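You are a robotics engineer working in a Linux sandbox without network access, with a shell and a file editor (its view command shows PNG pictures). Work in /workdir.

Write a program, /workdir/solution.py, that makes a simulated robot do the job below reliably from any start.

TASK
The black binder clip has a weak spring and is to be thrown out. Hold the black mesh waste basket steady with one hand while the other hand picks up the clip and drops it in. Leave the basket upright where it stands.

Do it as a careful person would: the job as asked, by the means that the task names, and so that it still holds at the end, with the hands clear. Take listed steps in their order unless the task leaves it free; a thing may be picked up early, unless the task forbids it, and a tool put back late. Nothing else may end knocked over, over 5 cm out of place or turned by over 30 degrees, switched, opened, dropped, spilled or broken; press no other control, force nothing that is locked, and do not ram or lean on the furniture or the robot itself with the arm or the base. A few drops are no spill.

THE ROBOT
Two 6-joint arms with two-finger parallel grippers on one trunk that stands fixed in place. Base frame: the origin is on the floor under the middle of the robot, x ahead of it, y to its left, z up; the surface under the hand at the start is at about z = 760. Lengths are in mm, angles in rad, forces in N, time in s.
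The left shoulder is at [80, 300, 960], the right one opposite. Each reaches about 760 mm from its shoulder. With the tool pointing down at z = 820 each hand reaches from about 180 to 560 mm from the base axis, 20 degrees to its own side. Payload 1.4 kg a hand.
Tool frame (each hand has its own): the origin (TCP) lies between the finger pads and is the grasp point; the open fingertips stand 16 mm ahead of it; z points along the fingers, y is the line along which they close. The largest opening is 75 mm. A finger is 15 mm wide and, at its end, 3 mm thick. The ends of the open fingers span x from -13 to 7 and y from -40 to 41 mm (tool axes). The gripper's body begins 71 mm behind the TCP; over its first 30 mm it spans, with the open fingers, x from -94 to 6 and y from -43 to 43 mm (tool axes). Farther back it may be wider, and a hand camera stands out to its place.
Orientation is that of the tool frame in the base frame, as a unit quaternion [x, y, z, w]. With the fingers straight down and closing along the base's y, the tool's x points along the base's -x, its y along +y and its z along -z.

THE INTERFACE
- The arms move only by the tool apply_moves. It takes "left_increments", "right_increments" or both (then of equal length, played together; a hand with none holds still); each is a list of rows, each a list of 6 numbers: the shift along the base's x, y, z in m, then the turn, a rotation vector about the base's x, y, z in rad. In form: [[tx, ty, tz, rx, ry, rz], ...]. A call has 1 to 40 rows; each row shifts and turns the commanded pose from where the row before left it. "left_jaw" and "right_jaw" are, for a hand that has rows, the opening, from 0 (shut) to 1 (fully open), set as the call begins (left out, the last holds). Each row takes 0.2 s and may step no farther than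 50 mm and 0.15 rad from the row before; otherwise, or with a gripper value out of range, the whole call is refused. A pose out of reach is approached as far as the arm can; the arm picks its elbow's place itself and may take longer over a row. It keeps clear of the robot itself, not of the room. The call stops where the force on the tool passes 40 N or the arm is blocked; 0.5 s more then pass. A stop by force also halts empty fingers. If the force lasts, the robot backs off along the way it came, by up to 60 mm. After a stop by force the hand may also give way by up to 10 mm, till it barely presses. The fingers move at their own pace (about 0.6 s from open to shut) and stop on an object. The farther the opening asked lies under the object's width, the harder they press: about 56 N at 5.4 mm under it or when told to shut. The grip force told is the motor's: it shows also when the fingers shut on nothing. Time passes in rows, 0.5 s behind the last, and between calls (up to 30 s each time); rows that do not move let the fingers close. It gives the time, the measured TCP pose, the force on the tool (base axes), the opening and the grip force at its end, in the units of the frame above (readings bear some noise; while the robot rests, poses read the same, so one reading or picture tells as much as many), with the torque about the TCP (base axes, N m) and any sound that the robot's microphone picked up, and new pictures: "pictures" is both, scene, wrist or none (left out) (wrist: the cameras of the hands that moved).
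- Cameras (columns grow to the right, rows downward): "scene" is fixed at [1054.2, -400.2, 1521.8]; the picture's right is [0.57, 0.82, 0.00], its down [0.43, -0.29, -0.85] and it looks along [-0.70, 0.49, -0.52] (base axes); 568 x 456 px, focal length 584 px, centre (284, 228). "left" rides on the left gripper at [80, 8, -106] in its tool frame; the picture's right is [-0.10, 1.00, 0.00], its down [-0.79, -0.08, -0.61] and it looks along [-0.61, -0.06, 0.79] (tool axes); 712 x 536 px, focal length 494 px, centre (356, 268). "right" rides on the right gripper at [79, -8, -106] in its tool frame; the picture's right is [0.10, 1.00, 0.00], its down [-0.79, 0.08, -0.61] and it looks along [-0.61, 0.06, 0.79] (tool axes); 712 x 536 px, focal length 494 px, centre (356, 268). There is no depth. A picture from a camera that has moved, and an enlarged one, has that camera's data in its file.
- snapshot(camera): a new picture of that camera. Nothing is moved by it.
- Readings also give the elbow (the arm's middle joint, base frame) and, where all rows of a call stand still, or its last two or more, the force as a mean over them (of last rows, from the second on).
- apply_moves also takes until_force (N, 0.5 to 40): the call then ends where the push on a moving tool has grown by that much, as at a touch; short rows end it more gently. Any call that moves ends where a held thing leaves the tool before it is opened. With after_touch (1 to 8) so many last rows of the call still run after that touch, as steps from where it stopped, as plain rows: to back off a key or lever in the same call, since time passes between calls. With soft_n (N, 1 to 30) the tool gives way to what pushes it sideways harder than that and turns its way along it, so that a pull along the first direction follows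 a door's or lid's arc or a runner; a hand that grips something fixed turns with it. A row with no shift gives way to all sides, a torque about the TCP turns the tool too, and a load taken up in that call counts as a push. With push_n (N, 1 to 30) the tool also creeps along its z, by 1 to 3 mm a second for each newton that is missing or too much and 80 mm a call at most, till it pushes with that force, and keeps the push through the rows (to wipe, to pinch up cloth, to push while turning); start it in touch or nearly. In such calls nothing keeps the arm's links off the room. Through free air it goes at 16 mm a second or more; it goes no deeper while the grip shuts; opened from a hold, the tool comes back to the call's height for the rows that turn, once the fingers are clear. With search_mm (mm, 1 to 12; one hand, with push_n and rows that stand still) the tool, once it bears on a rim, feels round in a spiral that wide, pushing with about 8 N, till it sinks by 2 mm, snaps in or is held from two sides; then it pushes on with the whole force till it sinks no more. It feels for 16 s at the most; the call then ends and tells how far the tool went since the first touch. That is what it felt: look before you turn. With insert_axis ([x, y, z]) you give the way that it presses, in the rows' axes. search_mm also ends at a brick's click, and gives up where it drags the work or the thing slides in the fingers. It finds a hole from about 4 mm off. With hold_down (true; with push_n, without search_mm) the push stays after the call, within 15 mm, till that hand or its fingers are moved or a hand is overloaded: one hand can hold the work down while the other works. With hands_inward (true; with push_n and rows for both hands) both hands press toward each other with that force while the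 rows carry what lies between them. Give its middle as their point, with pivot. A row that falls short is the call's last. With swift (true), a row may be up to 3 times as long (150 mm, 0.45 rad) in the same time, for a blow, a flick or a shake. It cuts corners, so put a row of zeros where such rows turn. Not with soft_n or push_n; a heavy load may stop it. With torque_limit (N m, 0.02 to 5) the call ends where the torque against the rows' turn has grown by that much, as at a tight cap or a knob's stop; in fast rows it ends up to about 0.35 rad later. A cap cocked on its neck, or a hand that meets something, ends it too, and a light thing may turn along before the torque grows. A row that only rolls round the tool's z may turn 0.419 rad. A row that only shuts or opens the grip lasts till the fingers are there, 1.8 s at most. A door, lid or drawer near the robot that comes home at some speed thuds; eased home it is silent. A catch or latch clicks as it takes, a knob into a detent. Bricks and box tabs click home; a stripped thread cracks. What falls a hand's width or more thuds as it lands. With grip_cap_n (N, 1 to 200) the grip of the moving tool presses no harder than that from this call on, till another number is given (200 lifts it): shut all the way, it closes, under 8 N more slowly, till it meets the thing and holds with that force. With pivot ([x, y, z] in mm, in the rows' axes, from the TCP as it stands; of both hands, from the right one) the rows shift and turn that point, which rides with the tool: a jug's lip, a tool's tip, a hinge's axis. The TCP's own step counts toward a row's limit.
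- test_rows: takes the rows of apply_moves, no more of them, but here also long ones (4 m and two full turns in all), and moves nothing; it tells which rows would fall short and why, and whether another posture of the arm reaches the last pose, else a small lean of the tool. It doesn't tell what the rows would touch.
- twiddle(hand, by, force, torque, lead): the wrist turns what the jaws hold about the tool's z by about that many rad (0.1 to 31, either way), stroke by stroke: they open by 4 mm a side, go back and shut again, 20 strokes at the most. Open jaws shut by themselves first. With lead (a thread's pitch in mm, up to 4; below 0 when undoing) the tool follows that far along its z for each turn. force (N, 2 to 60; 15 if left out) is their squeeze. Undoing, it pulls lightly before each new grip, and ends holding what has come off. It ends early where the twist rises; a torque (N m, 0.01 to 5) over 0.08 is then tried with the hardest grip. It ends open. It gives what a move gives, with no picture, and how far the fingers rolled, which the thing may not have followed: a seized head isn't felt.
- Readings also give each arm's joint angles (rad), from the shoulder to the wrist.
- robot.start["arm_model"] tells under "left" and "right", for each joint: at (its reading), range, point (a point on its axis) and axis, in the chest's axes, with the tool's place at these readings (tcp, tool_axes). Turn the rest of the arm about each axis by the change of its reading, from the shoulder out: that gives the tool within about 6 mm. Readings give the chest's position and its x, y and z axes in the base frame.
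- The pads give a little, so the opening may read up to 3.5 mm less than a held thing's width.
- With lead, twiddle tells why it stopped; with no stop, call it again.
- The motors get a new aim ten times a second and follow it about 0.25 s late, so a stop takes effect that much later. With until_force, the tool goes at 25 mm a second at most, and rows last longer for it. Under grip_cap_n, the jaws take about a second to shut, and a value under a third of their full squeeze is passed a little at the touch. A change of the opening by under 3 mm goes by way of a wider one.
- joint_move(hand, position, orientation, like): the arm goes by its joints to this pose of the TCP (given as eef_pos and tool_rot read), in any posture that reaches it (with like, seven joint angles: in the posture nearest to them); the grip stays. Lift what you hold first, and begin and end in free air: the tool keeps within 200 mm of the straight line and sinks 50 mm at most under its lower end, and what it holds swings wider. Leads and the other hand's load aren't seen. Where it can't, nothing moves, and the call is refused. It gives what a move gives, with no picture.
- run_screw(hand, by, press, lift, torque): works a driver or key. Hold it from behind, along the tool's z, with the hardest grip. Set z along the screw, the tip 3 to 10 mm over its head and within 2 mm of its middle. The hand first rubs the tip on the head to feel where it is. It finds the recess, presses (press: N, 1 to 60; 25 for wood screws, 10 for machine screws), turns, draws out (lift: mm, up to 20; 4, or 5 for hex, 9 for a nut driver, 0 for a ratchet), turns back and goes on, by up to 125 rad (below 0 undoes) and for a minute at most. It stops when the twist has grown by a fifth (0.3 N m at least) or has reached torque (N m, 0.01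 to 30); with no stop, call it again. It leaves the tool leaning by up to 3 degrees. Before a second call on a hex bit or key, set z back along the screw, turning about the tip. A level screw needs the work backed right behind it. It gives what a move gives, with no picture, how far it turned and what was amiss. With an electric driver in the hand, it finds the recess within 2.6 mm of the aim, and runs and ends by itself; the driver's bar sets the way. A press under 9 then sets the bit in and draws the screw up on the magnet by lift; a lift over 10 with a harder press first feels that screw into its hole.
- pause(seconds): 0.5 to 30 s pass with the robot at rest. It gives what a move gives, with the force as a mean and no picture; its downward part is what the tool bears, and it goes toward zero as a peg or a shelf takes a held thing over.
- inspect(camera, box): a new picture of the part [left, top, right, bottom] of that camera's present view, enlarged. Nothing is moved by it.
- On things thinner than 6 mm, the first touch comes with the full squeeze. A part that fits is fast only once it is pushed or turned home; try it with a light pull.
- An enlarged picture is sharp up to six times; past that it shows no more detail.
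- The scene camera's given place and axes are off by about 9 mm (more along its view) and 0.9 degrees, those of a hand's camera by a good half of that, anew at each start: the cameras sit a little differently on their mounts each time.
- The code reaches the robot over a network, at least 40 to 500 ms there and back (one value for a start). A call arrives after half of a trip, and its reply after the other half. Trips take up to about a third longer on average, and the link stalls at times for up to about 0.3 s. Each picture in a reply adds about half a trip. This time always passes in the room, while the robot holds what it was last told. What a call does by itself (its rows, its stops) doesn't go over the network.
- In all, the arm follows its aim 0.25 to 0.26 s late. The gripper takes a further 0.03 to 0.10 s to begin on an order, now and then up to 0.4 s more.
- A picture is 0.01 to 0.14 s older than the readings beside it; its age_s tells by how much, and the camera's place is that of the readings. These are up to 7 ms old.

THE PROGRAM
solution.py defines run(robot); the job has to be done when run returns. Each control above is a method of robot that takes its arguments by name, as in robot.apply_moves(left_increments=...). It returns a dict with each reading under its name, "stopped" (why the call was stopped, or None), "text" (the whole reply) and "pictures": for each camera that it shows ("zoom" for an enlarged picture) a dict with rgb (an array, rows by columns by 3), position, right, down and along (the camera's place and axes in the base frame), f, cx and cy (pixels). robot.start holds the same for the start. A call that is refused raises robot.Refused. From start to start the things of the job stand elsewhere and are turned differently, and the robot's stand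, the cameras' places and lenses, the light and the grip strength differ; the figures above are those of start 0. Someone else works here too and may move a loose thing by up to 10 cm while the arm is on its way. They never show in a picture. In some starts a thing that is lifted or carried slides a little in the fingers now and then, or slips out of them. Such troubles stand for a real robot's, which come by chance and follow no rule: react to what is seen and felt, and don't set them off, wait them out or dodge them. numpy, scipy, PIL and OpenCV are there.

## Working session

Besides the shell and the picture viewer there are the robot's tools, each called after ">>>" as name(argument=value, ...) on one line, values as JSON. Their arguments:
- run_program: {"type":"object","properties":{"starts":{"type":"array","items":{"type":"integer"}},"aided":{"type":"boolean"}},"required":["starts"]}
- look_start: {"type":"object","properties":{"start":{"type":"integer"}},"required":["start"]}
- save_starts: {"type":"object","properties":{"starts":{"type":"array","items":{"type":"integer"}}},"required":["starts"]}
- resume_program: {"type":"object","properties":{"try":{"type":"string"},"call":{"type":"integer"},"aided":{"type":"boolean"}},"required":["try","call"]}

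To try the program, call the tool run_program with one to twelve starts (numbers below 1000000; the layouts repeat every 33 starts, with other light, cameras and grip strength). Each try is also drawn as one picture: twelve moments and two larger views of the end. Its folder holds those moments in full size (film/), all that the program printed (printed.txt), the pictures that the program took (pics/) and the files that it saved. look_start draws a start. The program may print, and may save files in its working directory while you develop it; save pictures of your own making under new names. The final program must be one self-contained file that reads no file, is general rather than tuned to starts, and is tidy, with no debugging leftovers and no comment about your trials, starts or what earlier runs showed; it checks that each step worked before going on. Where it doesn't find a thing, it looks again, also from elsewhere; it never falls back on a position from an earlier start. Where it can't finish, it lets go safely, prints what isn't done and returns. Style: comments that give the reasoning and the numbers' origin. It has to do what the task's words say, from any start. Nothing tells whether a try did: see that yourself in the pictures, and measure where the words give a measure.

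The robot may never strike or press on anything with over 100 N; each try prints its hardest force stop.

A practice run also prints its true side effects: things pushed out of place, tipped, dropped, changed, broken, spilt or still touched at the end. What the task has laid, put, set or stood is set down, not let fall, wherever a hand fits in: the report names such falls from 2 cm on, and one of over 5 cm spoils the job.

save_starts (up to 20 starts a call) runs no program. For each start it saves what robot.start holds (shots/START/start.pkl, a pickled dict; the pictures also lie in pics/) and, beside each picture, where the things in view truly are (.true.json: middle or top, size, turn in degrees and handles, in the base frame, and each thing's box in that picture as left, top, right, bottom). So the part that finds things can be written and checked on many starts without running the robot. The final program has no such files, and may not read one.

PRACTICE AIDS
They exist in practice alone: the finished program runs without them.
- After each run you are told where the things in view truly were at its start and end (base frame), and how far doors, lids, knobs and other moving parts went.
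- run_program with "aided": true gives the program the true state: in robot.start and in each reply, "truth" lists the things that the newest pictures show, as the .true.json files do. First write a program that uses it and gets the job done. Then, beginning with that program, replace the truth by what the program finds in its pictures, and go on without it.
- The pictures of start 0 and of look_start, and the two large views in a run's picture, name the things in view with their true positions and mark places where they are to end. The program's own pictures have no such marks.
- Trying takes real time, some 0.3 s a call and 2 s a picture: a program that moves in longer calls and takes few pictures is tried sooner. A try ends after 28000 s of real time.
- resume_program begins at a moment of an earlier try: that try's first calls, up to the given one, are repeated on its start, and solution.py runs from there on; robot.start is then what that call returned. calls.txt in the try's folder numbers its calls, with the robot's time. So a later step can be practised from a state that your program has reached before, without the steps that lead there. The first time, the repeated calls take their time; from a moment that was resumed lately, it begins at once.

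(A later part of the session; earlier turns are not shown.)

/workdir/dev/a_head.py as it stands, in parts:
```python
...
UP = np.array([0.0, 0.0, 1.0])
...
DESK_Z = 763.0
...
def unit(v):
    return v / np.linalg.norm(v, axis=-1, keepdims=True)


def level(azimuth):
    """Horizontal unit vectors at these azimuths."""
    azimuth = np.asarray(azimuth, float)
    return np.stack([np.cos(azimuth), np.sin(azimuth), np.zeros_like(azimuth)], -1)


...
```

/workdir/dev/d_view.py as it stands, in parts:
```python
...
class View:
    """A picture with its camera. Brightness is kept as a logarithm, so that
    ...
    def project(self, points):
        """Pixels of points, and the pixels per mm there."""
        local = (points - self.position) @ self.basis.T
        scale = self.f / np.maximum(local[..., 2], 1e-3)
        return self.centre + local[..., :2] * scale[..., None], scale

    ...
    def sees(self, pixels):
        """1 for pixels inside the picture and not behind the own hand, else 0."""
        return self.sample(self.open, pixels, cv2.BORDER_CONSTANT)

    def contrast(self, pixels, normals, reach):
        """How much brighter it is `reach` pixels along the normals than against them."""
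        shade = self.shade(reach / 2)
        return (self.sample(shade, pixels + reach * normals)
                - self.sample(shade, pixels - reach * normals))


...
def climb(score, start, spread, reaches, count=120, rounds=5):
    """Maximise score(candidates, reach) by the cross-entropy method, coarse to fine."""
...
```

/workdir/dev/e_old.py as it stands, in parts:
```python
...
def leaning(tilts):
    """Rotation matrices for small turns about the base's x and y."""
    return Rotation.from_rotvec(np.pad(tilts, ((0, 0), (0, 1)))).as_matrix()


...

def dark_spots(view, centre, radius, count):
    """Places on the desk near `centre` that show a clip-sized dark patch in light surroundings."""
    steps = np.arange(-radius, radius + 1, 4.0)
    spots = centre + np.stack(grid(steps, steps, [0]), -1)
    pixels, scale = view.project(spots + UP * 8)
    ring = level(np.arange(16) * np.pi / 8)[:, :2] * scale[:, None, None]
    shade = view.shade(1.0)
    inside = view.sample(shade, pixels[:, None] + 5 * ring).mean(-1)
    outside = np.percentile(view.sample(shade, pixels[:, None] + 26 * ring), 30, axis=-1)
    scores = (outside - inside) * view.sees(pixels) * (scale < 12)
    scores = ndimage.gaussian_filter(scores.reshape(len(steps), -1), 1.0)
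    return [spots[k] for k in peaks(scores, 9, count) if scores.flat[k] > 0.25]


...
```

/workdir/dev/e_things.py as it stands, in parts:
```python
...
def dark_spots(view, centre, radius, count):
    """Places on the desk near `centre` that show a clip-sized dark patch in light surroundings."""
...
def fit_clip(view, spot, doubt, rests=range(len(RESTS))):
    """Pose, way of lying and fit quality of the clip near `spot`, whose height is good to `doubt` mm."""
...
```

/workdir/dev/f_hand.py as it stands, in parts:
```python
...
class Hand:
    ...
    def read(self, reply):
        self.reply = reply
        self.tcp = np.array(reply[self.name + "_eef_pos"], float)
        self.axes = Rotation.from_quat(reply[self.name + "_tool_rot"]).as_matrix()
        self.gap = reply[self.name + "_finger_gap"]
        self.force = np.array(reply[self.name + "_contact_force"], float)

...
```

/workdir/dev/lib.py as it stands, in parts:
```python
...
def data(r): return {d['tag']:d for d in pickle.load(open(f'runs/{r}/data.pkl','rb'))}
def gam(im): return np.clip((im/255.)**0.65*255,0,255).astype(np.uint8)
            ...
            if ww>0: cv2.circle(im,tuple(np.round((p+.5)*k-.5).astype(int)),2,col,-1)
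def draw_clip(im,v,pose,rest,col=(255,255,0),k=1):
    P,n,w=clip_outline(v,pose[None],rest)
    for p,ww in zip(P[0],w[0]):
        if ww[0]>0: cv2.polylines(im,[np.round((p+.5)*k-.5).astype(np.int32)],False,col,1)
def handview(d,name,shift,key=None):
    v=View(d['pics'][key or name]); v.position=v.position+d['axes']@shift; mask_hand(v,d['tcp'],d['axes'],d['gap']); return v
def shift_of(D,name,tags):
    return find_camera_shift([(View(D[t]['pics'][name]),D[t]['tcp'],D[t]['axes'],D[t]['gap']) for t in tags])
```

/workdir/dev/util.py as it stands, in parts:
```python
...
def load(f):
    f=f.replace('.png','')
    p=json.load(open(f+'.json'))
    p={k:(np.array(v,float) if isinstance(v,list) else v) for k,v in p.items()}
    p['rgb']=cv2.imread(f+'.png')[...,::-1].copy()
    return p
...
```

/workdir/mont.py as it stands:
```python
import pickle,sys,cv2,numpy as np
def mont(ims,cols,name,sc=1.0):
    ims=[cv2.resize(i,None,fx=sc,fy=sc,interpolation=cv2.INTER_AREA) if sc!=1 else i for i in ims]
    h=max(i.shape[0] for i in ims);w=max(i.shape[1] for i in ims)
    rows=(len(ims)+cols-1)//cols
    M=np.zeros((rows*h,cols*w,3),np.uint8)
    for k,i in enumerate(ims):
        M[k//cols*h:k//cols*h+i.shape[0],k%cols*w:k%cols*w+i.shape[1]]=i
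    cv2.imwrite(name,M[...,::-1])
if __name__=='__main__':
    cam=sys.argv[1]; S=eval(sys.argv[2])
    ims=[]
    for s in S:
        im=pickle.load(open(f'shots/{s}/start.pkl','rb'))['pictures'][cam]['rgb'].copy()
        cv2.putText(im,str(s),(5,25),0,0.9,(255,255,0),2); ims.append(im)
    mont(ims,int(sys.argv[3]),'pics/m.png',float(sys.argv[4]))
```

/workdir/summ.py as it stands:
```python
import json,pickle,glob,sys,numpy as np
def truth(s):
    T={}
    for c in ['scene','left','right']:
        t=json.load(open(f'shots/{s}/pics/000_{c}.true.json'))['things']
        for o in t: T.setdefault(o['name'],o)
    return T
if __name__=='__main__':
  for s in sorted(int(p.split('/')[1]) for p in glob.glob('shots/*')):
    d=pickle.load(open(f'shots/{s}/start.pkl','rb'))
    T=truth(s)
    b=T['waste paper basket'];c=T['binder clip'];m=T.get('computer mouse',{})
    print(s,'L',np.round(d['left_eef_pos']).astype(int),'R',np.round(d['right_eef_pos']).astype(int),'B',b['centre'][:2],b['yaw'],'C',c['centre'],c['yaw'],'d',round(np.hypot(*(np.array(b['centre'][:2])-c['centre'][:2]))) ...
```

View /workdir/pics/m.png

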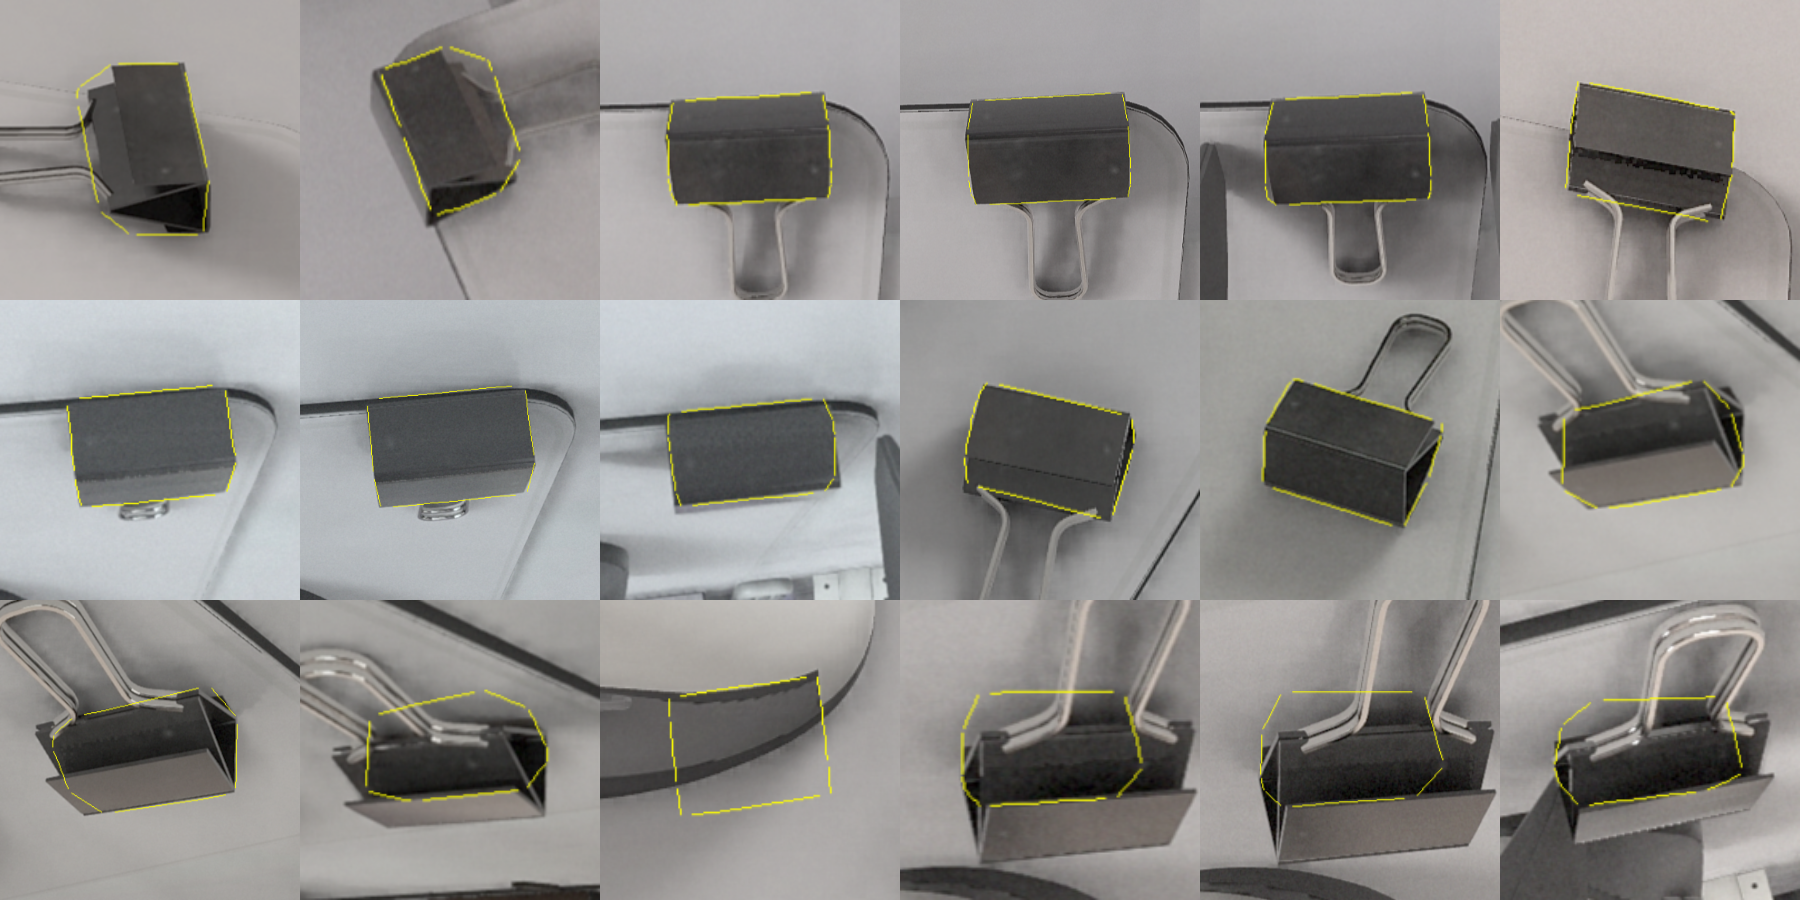

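```bash
cd /workdir && python3 -c "
from summ import truth
print(truth(0)['binder clip']); print(truth(8)['binder clip']); print([ (k,v['size']) for k,v in truth(8).items()])"
cat > dev/e2_clip.py <<'E'
# ------------------------------------------------------------------ the clip

# The clip's black body is sheet steel, 32 mm wide along its own x. Its section
# (y toward the wire handles) is a wedge between two flat leaves; fitted to
# enlarged pictures. Each sheet joins two corners.
CLIP_WIDTH = 32.0
CLIP_CORNERS = np.array([[-9, -8.5], [-9, 8.5], [6, -8.5], [6, 8.5], [14, 0]])
CLIP_SHEETS = np.array([[0, 1], [0, 2], [1, 3], [0, 4], [1, 4]])

# The ways it can lie (flat, on its back, on one end): the turn from its own
# axes, the height of its middle, and its width along x, where it is pinched.
RESTS = [(np.eye(3), 8.5, 32.0),
         (Rotation.from_euler("x", 90, degrees=True).as_matrix(), 9.0, 32.0),
         (Rotation.from_euler("y", 90, degrees=True).as_matrix(), 16.0, 17.0)]


def clip_edges():
    """Middles and spans of 4 mm pieces of all the body's edges, in its own axes."""
    ends = [np.column_stack([np.full(len(CLIP_CORNERS), s * CLIP_WIDTH / 2), CLIP_CORNERS])
            for s in (-1, 1)]
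    middles, spans = [], []
    for first, last in [*zip(*ends), *ends[0][CLIP_SHEETS], *ends[1][CLIP_SHEETS]]:
        marks = np.linspace(first, last, round(np.linalg.norm(last - first) / 4) + 1)
        middles.extend((marks[1:] + marks[:-1]) / 2)
        spans.extend(np.diff(marks, axis=0))
    return np.array(middles), np.array(spans)


CLIP_EDGES = clip_edges()


def meets_clip(eye, sights):
    """Whether lines of sight from `eye` (the clip's own axes) pass through one of its sheets."""
    x, y, z = np.moveaxis(sights, -1, 0)
    hit = False
    for first, last in CLIP_CORNERS[CLIP_SHEETS]:
        (dy, dz), (oy, oz) = last - first, np.moveaxis(first - eye[..., 1:], -1, 0)
        slant = y * dz - z * dy + 1e-9
        share, reach = (oy * z - oz * y) / slant, (oy * dz - oz * dy) / slant
        hit = hit | ((np.abs(share - 0.5) <= 0.5) & (np.abs(eye[..., 0] + reach * x) <= CLIP_WIDTH / 2))
    return hit


def clip_outline(view, poses, rest):
    """Pixels, outward normals and weights along the outline of the clip's body.

    A pose is the point on the desk under it, its yaw and the camera's lean.
    """
    turn, height, _ = RESTS[rest]
    yaw = Rotation.from_rotvec(poses[:, 3:4] * UP).as_matrix()
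    to_base = (leaning(poses[:, 4:6]) @ yaw @ turn).transpose(0, 2, 1)
    middle = poses[:, None, :3] + UP * height
    eye = (view.position - middle) @ to_base.transpose(0, 2, 1)
    points, spans = CLIP_EDGES
    sights = points - eye
    aside = np.cross(sights, spans)
    lengths = np.linalg.norm(aside, axis=-1) + 1e-9
    aside /= lengths[..., None]
    # An edge is on the outline where steel lies on just one side of it.
    outward = meets_clip(eye, sights - aside) * 1.0 - meets_clip(eye, sights + aside)
    pixels = view.project(middle + points @ to_base)[0]
    normals = unit(aside @ to_base @ view.basis[:2].T) * outward[..., None]
    weights = lengths * np.abs(outward)
    return pixels, normals, weights / weights.sum(-1, keepdims=True)


def clip_score(view, poses, rest, reach):
    """The share of the clip's outline along which dark meets light."""
    pixels, normals, weights = clip_outline(view, poses, rest)
    evidence = np.tanh(view.contrast(pixels, normals, reach) / 0.5)
    return (evidence * view.sees(pixels) * weights).sum(-1)


E
python3 - <<'E'
s=open('/workdir/dev/e_old.py').read()
open('/workdir/dev/e2_clip.py','a').write(s[s.index('def dark_spots'):])
s=open('/workdir/dev/lib.py').read()
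i=s.index('def draw_clip'); j=s.index('def handview')
s=s[:i]+'''def draw_clip(im,v,pose,rest,col=(255,255,0),k=1):
    P,n,w=clip_outline(v,pose[None],rest)
    for p,ww in zip(P[0],w[0]):
        if ww>0: cv2.circle(im,tuple(np.round((p+.5)*k-.5).astype(int)),1,col,-1)
def crop_clip(v,pose,rest,txt='',half=32,size=300):
    u,s=v.project(pose[:3]+UP*8); h=max(int(half*s),8); k=size/(2*h)
    im=cv2.resize(cv2.getRectSubPix(gam(v.picture['rgb']),(2*h,2*h),tuple(map(float,u))),(size,size))
    P,n,w=clip_outline(v,pose[None],rest)
    for p,ww in zip(P[0],w[0]):
        if ww>0: cv2.circle(im,tuple(np.round((p-u)*k+size/2-.5).astype(int)),2,(255,255,0),-1)
    cv2.putText(im,txt,(3,16),0,.55,(255,0,0),2); return im
'''+s[j:]
open('/workdir/dev/lib.py','w').write(s)
E
cat > dev/t12.py <<'E'
exec(open('dev/lib.py').read())
V=[]
for r,t,pic,pos,op,p,rest,c,y in pickle.load(open('dev/clipviews.pkl','rb')):
    v=View(pic); v.position=pos; v.open=op
    if t=='scenezoom':
        if r=='26': c=c+[-14,22,0]
        else: c=p[:3]+(v.position-p[:3])*(DESK_Z-p[2])/(v.position[2]-p[2])
    V.append([r,t,v,np.r_[c,y,0,0]])
def refit(wide):
    qs=[]
    for e in V:
        v,p=e[2],e[3]; s=v.project(p[:3])[1]
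        def score(P,reach): return clip_score(v,P,0,reach)-0.003*(((P[:,2]-DESK_Z)/10)**2+((P[:,4:]/0.05)**2).sum(-1))
        if wide: b,q=max((climb(score,p+np.r_[o,0,0,0,0],[4,4,4,.05,.02,.02],(4*s,2*s,s,.5*s),96,8) for o in [(0,0),(8,0),(-8,0),(0,8),(0,-8)]),key=lambda r:r[1])
        else: b,q=climb(score,p,[.5,.5,.5,.01,.01,.01],(.5*s,),96,12)
        e[3]=b; qs.append(q)
    return np.array(qs)
def setp(p):
    global CLIP_CORNERS,CLIP_EDGES,CLIP_WIDTH
    yp,ym,h=p; CLIP_CORNERS=np.array([[-9,-h],[-9,h],[yp,-h],[yp,h],[ym,0]]); CLIP_EDGES=clip_edges()
p=np.array([6,14,8.5]); q=refit(1); print(np.round(q*100))
best=q.mean()
for it in range(3):
  for i in range(3):
    for d in (1,-1):
        while True:
            keep=[e[3].copy() for e in V]; n=p.copy(); n[i]+=d*[.6,.6,.3][i]; setp(n); q=refit(0)
            if q.mean()>best+.001: best,p=q.mean(),n; print(p,best,flush=True)
            else:
                for e,k in zip(V,keep): e[3]=k
                break
setp(p); q=refit(0)
mont([crop_clip(e[2],e[3],0,f'{e[0]} {e[1]} {qq:.2f}') for e,qq in zip(V,q)],6,'pics/m.png')
for e,o in zip(V,pickle.load(open('dev/clipviews.pkl','rb'))): print(e[0],e[1],e[3][:3]-o[7],np.degrees(e[3][3:]-[o[8],0,0]))
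E
python3 dev/t12.py
```

```text
{'name': 'binder clip', 'centre': [630.0, 152.0, 771.0], 'size': [32.0, 53.0, 17.0], 'yaw': 142.0, 'tilt': 0, 'foot_top_z': [763.0, 780.0], 'box': [392, 397, 426, 419]}
{'name': 'binder clip', 'centre': [488.0, 140.0, 771.0], 'size': [32.0, 53.0, 17.0], 'yaw': -90.0, 'tilt': 1, 'foot_top_z': [762.0, 780.0], 'box': [218, 205, 241, 221]}
[71. 44. 60. 58. 68. 71. 70. 68. 77. 68. 83. 60. 62. 66. 64. 51. 51. 49.]
[ 6.6 14.   8.5] 0.6356137694959152
[ 6.  14.   8.5] 0.6434420856318657
[ 5.4 14.   8.5] 0.6471453535856262
[ 4.8 14.   8.5] 0.6488467096409417
[ 4.2 14.   8.5] 0.6574953436647298
[ 4.2 13.4  8.5] 0.6630253708561499
[ 4.2 12.8  8.5] 0.6668849037746942
[ 4.2 12.2  8.5] 0.686583096564809
[ 4.2 11.6  8.5] 0.6894256008632194
[ 4.8 11.6  8.5] 0.6933427143558877
0 scenezoom [-16.3   6.5 -15.1] [ 2.1  4.1 -1.8]
8 scenezoom [-21.7  20.8  -8.3] [-0.4  5.6  3.6]
8 clip35 [-2.1 -2.9 -0.2] [-2.1 -0.7  7.5]
8 clipzoom [-2.4 -3.  -0.5] [-3.  -1.4  2.5]
8 clip0 [-1.7 -1.5 -1.2] [-3.9 -3.   0.9]
13 scenezoom [10.8 15.   7.5] [1.1 5.3 5.7]
13 clip35 [-0.8  1.8 -6.2] [-1.9 -4.4  1.7]
13 clipzoom [-1.   1.9 -6.2] [-2.  -4.7  1.7]
13 clip0 [ 0.   3.7 -8.6] [-2.4  6.4 10.4]
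22 scenezoom [-16.7   1.2  -1. ] [ 0.3 -2.5  0.8]
25 scenezoom [11.9 22.5 -2.4] [ 4.2 -4.1 -3.5]
25 clip35 [ 19.9   5.5 -10.7] [-8.6 -4.2 -4.7]
25 clipzoom [17.4  4.3 -9.4] [-2.4 -1.2 -3.8]
25 clip0 [ 8.   2.2 -4.2] [-1.4 -2.2  0.4]
26 scenezoom [-11.4   7.8 -12. ] [-0.3 -8.4 -2.9]
26 clip35 [ 21.7 -30.1 -24.2] [ 3.8  1.8 -5.2]
26 clipzoom [ 5.4 -9.8 -2.7] [ 9.4 -1.1 -4.4]
26 clip0 [ 37.6 -43.8 -16.8] [-18.3   1.3   0.3]Traceback (most recent call last):
  File "<string>", line 3, in <module>
    print(truth(0)['binder clip']); print(truth(8)['binder clip']); print([ (k,v['size']) for k,v in truth(8).items()])
                                                                               ~^^^^^^^^
KeyError: 'size'
```

View /workdir/pics/m.png

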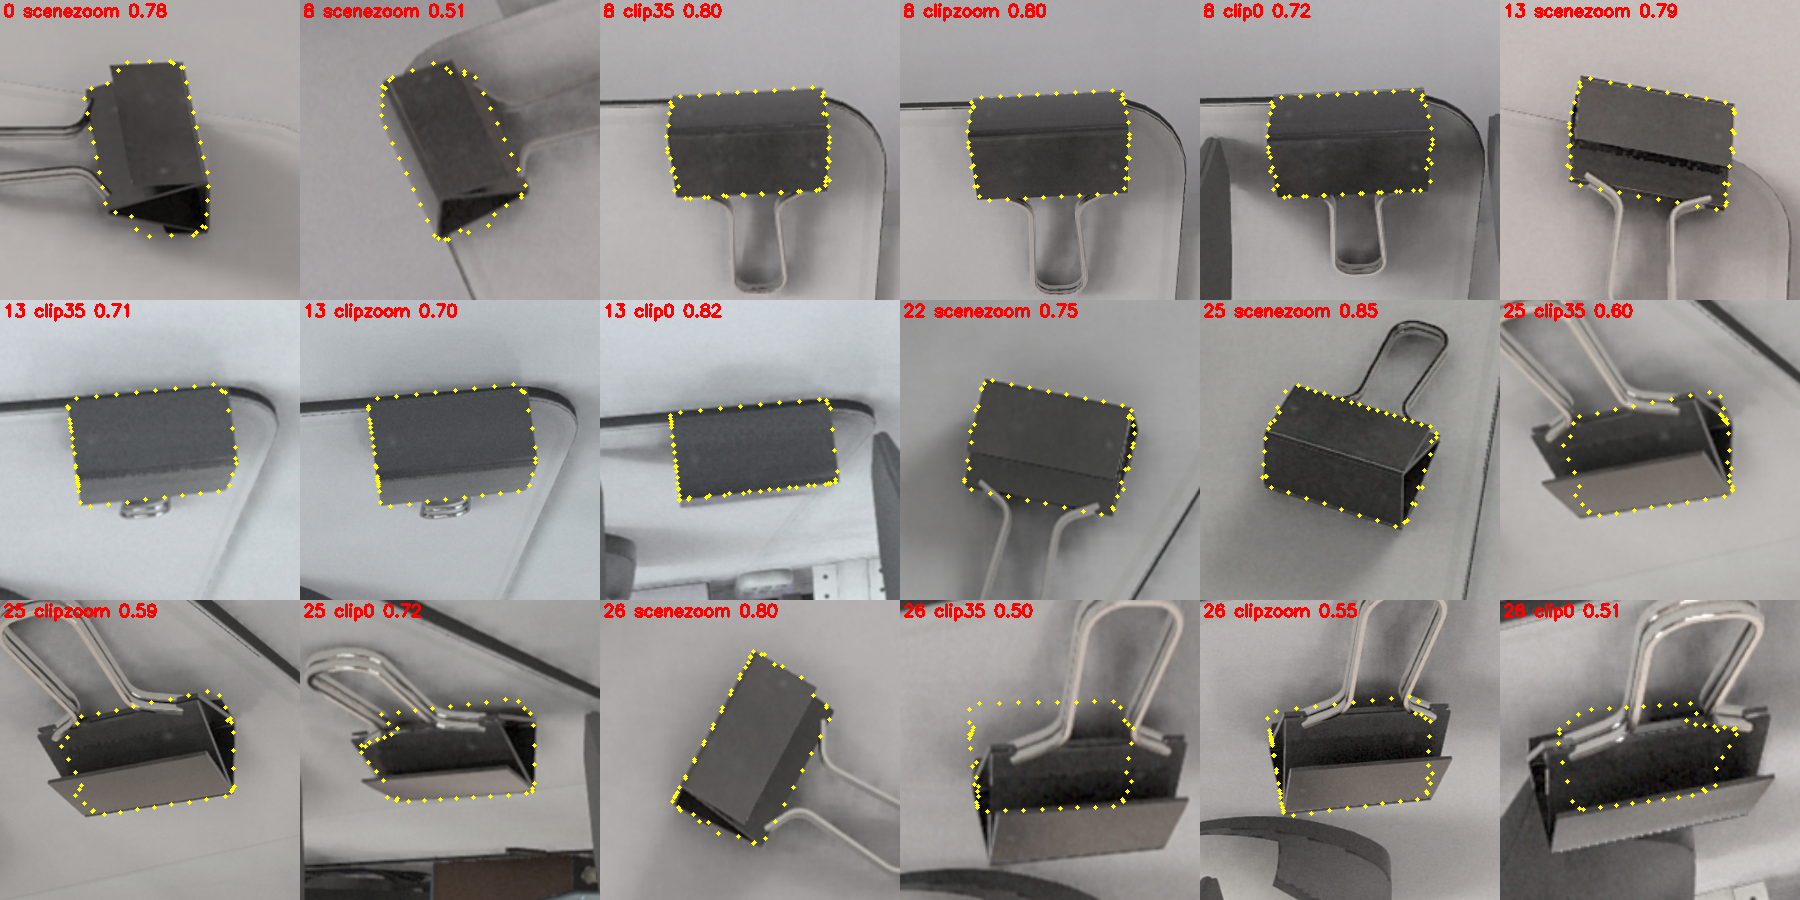

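```bash
cd /workdir && cat > dev/t13.py <<'E'
exec(open('dev/lib.py').read())
ims=[]
for r,t in [('26','clipzoom'),('25','clipzoom'),('8','clipzoom'),('13','clipzoom')]:
    D=data('005_start'+r); ims.append(gam(D[t]['pics']['zoom']['rgb'])); print(ims[-1].shape,D[t]['pics']['zoom']['f'])
mont(ims,2,'pics/m.png',1)
E
python3 dev/t13.py
```

```text
(536, 712, 3) 848.1
(536, 712, 3) 871.2
(536, 712, 3) 1003.7
(536, 712, 3) 884.4
```

View /workdir/pics/m.png

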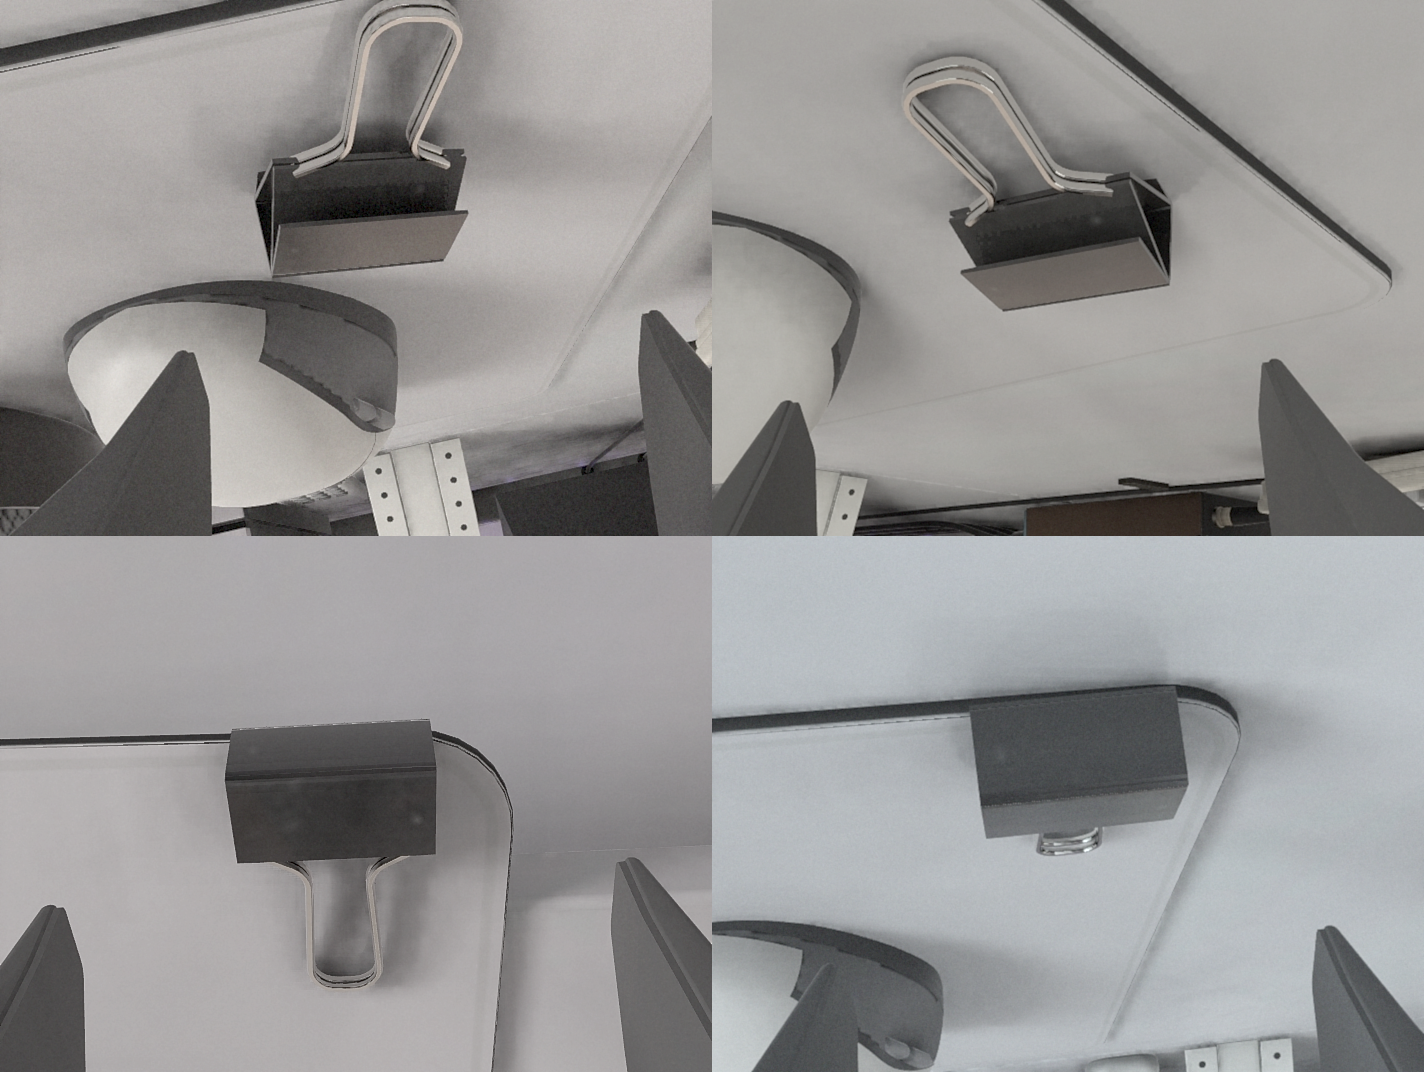

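```bash
cd /workdir && cat > dev/t14.py <<'E'
exec(open('dev/lib.py').read())
from scipy import optimize
C={'26':{'mL':(273,163),'mR':(466,153),'tfL':(279,225),'tfR':(468,211),'tbL':(272,276),'tbR':(444,260),'bbL':(256,203),'bfL':(258,174),'hc':(412,12)},
'25':{'mL':(237,216),'mR':(418,177),'tfL':(249,271),'tfR':(429,237),'tbL':(291,311),'tbR':(457,284),'bbR':(459,204),'bfR':(446,179),'hc':(233,70)},
'8':{'bbL':(232,194),'bbR':(430,183),'tbL':(225,242),'tbR':(436,230),'tfL':(237,327),'tfR':(436,318),'hc':(345,445)},
'13':{'bbL':(258,170),'bbR':(464,150),'tbL':(268,267),'tbR':(476,245),'tfL':(274,302),'tfR':(466,283),'hc':(358,310)}}
V={}
for r,t,pic,pos,op,p,rest,c,y in pickle.load(open('dev/clipviews.pkl','rb')):
    if t=='clipzoom': v=View(pic); v.position=pos; V[r]=(v,c,y)
def res(x):
    yp,ym,h,yh=x[:4]; out=[]
    for k,(r,pts) in enumerate(C.items()):
        v,c,y=V[r]; p=x[4+6*k:10+6*k]
        R=leaning(p[None,4:])[0]@Rotation.from_rotvec(UP*(y+p[3])).as_matrix()
        sg=np.sign(R[:,0]@v.basis[0])
        for n,u in pts.items():
            X=[{'L':-16*sg,'R':16*sg,'c':0}[n[-1]],*{'m':(ym,0),'tf':(yp,h),'tb':(-9,h),'bb':(-9,-h),'bf':(yp,-h),'h':(yh,0)}[n[:-1]]]
            out+=list(v.project(c+p[:3]+UP*8.5+R@X)[0]-u)
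    return out
s=optimize.least_squares(res,np.r_[5,12,8.5,43,np.zeros(24)]); print(s.x[:4],np.std(s.fun))
for k,r in enumerate(C): p=s.x[4+6*k:10+6*k]; print(r,p[:3],np.degrees(p[3:]))
E
python3 dev/t14.py
```

```text
[ 5.6 12.6  7.1 41.5] 4.19612940794402
26 [ 2.1 -3.7  0.8] [ 0.3 -7.4 -4.3]
25 [ 3.3  1.4 -2.9] [ 0.6  2.4 -6.6]
8 [-2.5 -2.8 -0.3] [-2.7 -0.1  6.8]
13 [-3.4  4.6 -4.1] [-1.   2.6  6.7]
```

```bash
cd /workdir && python3 - <<'E'
s=open('dev/t14.py').read()
s=s.replace("yp,ym,h,yh=x[:4]","yp,ym,h,yh,hp,zm,zh=x[:7]").replace("x[4+6*k:10+6*k]","x[7+6*k:13+6*k]").replace("'tf':(yp,h)","'tf':(yp,hp)").replace("'bf':(yp,-h)","'bf':(yp,-hp)").replace("(ym,0)","(ym,zm)").replace("(yh,0)","(yh,zh)").replace("43,np.zeros(24)","43,8.5,0,0,np.zeros(24)").replace("s.x[:4]","s.x[:7]")
open('dev/t14.py','w').write(s+"print(s.fun)\n")
E
python3 dev/t14.py
```

```text
[ 8.  13.9  7.6 43.7  5.  -2.4 -6.7] 2.97600825643628
26 [ 1.9 -3.7  1.7] [ 1.8  2.5 -0. ]
25 [ 3.4  1.7 -2.2] [-1.6 -3.3  2.4]
8 [-2.5 -2.8 -0.1] [-2.8 -0.5  2.6]
13 [-3.3  4.6 -3.3] [-0.6 -1.8  2.2]
[ -1.6   3.4   1.1  -1.6  -1.9   3.4  -2.5  -0.8  -0.2   4.4  -2.5   1.2   0.4  -3.4   7.6  -5.5  -0.7  -0.8  -2.6  -2.5   4.2   0.4   2.1  -2.2   5.1   1.9   1.9   0.
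   3.7   3.5  -0.9   0.1 -13.6  -1.6   0.5   0.4  -1.    0.8  -0.    1.5  -1.4  -1.1   1.8   0.1   1.   -0.2  -0.9  -0.6   0.5  -0.6  -1.5   4.1   1.8   3.7  -2.4  -1.2
   4.2  -0.9  -0.3  -3.4  -2.5  -3.9   0.8   1.3]
```

```bash
cd /workdir && cat >> dev/t14.py <<'E'
names=['tb','tf','m','bf','h']
def res(x):
    out=[]; S=dict(zip(names,x[:10].reshape(5,2))); S['bb']=(-9,-8.5)
    for k,(r,pts) in enumerate(C.items()):
        v,c,y=V[r]; p=x[10+6*k:16+6*k]
        R=leaning(p[None,4:])[0]@Rotation.from_rotvec(UP*(y+p[3])).as_matrix()
        sg=np.sign(R[:,0]@v.basis[0])
        for n,u in pts.items():
            X=[{'L':-16*sg,'R':16*sg,'c':0}[n[-1]],*S[n[:-1]]]
            out+=list(v.project(c+p[:3]+UP*8.5+R@X)[0]-u)
        out+=list(p[4:]/0.03)
    return out
s=optimize.least_squares(res,np.r_[-9,8.5,5,8.5,12,0,5,-8.5,43,0,np.zeros(24)],loss='soft_l1',f_scale=2); print(dict(zip(names,s.x[:10].reshape(5,2))),np.std(s.fun))
for k,r in enumerate(C): p=s.x[10+6*k:16+6*k]; print(r,p[:3],np.degrees(p[3:]))
print(s.fun)
E
python3 dev/t14.py | tail -9
```

```text
   4.2  -0.9  -0.3  -3.4  -2.5  -3.9   0.8   1.3]
{'tb': array([-7.3,  6.8]), 'tf': array([8.1, 5.3]), 'm': array([12.7, -2.7]), 'bf': array([-1.4, -9.4]), 'h': array([40.7, -6.7])} 0.7350215450277818
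26 [ 1.8 -3.6  2.3] [-0.1 -1.3 -2.2]
25 [ 3.4  1.5 -1.5] [ 1.2 -1.4 -1.6]
8 [-2.8 -2.8 -0. ] [-2.6 -0.5 -2.3]
13 [-2.5  4.  -3.6] [-0.9 -2.7  1.5]
[ 0.4  1.1 -0.1  0.5  0.9  0.7 -0.2  0.2  0.3  0.3 -0.4  0.1 -0.4 -2.   0.1 -0.4 -0.5 -0.9 -0.7 -1.3 -0.4 -0.3  0.4 -1.4 -0.1 -0.2 -0.6 -0.1 -0.5 -0.2  0.6 -0.3  0.4
  1.   0.1  0.4  0.   0.9 -0.8 -0.9  0.1 -0.6 -0.8  0.  -0.2 -0.3  0.7  0.8  0.1  0.3 -0.4 -0.3  0.5  0.  -0.3 -1.4 -0.7  0.4  0.4  0.4 -0.5 -0.6  1.7  0.2  0.7 -0.1
 -2.8 -0.4  0.5  0.  -1.6  0.9]
```

```bash
cd /workdir && python3 - <<'E'
s=open('dev/e2_clip.py').read()
s=s.replace("np.array([[-9, -8.5], [-9, 8.5], [6, -8.5], [6, 8.5], [14, 0]])","np.array([[-10, -7.1], [-8.3, 8.2], [-2.4, -8], [7.1, 6.7], [11.7, -1.3]])")
s=s.replace("""RESTS = [(np.eye(3), 8.5, 32.0),
         (Rotation.from_euler("x", 90, degrees=True).as_matrix(), 9.0, 32.0),
         (Rotation.from_euler("y", 90, degrees=True).as_matrix(), 16.0, 17.0)]""","""RESTS = [(np.eye(3), 8.0, 32.0),
         (Rotation.from_euler("xy", [6, 180], degrees=True).as_matrix(), 7.5, 32.0),
         (Rotation.from_euler("x", 96, degrees=True).as_matrix(), 9.0, 32.0),
         (Rotation.from_euler("y", 90, degrees=True).as_matrix(), 16.0, 16.0)]""")
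s=s.replace("(flat, on its back, on one end)","(flat, upside down, on its back, on one end)")
s=s.replace("reach) / 0.5)","reach) / 0.35)")
open('dev/e2_clip.py','w').write(s)
E
cat > dev/t11.py <<'E'
exec(open('dev/lib.py').read())
if not os.path.exists('dev/cv2.pkl'):
  V=[]
  for r in '0,8,13,22,25,26'.split(','):
    D=data('005_start'+r)
    sh,q=shift_of(D,'left',['startL','clip100','clip35']); print(r,sh,q)
    for t in ['scenezoom','clip100','clip35','clip0']:
        d=D[t]
        if t=='scenezoom': v=View(d['pics']['zoom']); C=D['startL']['clip']
        else:
            v=handview(d,'left',sh,'zoom' if 'zoom' in t else None); C=d['clip'] or D['clip35']['clip']
        if not C: continue
        c=np.array(C['centre'][:2]+[DESK_Z])-14*level(np.radians(C['yaw']+90))
        V.append((r,t,v.picture,v.position,v.open,c,np.radians(C['yaw'])))
  pickle.dump(V,open('dev/cv2.pkl','wb'))
ims=[]
for r,t,pic,pos,op,c,y in pickle.load(open('dev/cv2.pkl','rb')):
    v=View(pic); v.position=pos; v.open=op
    t0=time.time(); sp=dark_spots(v,c,60,3)
    F=[fit_clip(v,x,8) for x in sp]
    if not F: print(r,t,'none'); continue
    pose,rest,q=max(F,key=lambda f:f[2])
    print(r,t,'fit',pose[:3]-c,f"yaw {(np.degrees(pose[3]-y)+180)%360-180:.1f}",np.degrees(pose[4:]),rest,' '.join(f'{f[2]:.2f}' for f in F),f'{time.time()-t0:.1f}s')
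    ims.append(crop_clip(v,pose,rest,f'{r} {t} {q:.2f}'))
mont(ims,6,'pics/m.png')
E
python3 dev/t11.py
```

```text
0 [ 4.4  0.8 -0.1] 0.5417934906038544
8 [-2.1  0.7  6. ] 0.8966989207043807
13 [ 3.4 -0.4  5.9] 0.4945872559763249
22 [11.2  5.6 -6.6] 0.6292797648822522
25 [1.9 1.7 2.2] 0.7179556547981021
26 [-2.2 -1.1 -2.8] 0.6286811534717343
0 scenezoom fit [-8.1 -2.4 -1.7] yaw 0.6 [3.  1.8] 0 0.84 0.7s
0 clip100 fit [ 10.4 -10.3   5.3] yaw 4.5 [-2.  -4.3] 0 0.84 0.53 1.4s
0 clip35 fit [ 50.2   8.  -17.3] yaw 11.7 [-1.1 -0. ] 0 0.42 0.7s
0 clip0 fit [22.   4.4  2.8] yaw 13.6 [-0.2 -1.5] 2 0.52 0.7s
8 scenezoom fit [-21.   17.3  -2.3] yaw -8.7 [-0.8 -0.7] 0 0.59 0.7s
8 clip100 fit [-1.9 -1.9  0. ] yaw -1.9 [-0.6  0.6] 0 0.91 0.34 1.4s
8 clip35 fit [-3.  -2.8 -0.5] yaw -0.2 [ 0.4 -1.6] 0 0.85 0.7s
8 clip0 fit [-3.  -1.3 -0.7] yaw -2.2 [-2.  -1.9] 0 0.81 0.7s
13 scenezoom fit [ 4.6 23.  -1.3] yaw 1.6 [0.1 1. ] 0 0.72 0.7s
13 clip100 fit [-8.7  2.5 -4.5] yaw 179.4 [-1.2  0.6] 0 0.80 0.9s
13 clip35 fit [-4.8  5.9 -5.1] yaw 179.5 [-2.2  0. ] 1 0.71 0.8s
13 clip0 fit [-0.8  4.7 -7.4] yaw -0.5 [-1.3  1.9] 0 0.88 0.8s
22 scenezoom fit [-17.2   1.5   3.3] yaw -1.8 [-1.3  1.3] 0 0.80 0.44 0.40 2.3s
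22 clip100 fit [-1.1 -5.9 10.5] yaw 179.0 [-0.1 -0.5] 2 0.80 0.41 1.4s
22 clip35 fit [2.4 4.8 0.6] yaw -2.0 [-3.7  1.2] 2 0.57 0.35 1.4s
22 clip0 fit [ 9.8 20.4 -2.3] yaw 90.3 [3.7 0.2] 2 0.35 0.7s
25 scenezoom fit [14.4 25.5  1.3] yaw -0.2 [-0.  0.] 0 0.94 0.34 1.5s
25 clip100 fit [ 2.6 -1.9 -3.3] yaw -3.9 [-6.1  0.2] 0 0.79 0.41 0.38 2.3s
25 clip35 fit [ 8.4  2.3 -3.7] yaw 11.2 [0.1 1.4] 0 0.69 0.40 0.34 2.4s
25 clip0 fit [10.2  5.  -3.8] yaw -19.4 [-2.1  1. ] 0 0.66 0.64 0.31 2.2s
26 scenezoom fit [-10.6   7.8  -8.1] yaw -0.5 [-1.9 -0.5] 0 0.91 0.36 1.5s
26 clip100 fit [ 1.8 -3.1  3.5] yaw 2.5 [ 4.1 -1.9] 0 0.82 0.60 1.5s
26 clip35 fit [ 20.9 -17.1  -7.6] yaw 126.3 [-1.8 -0.9] 0 0.52 0.43 1.5s
26 clip0 fit [ 20.2 -32.9 -10.9] yaw 165.0 [3.8 2.3] 0 0.64 0.43 1.5s
```

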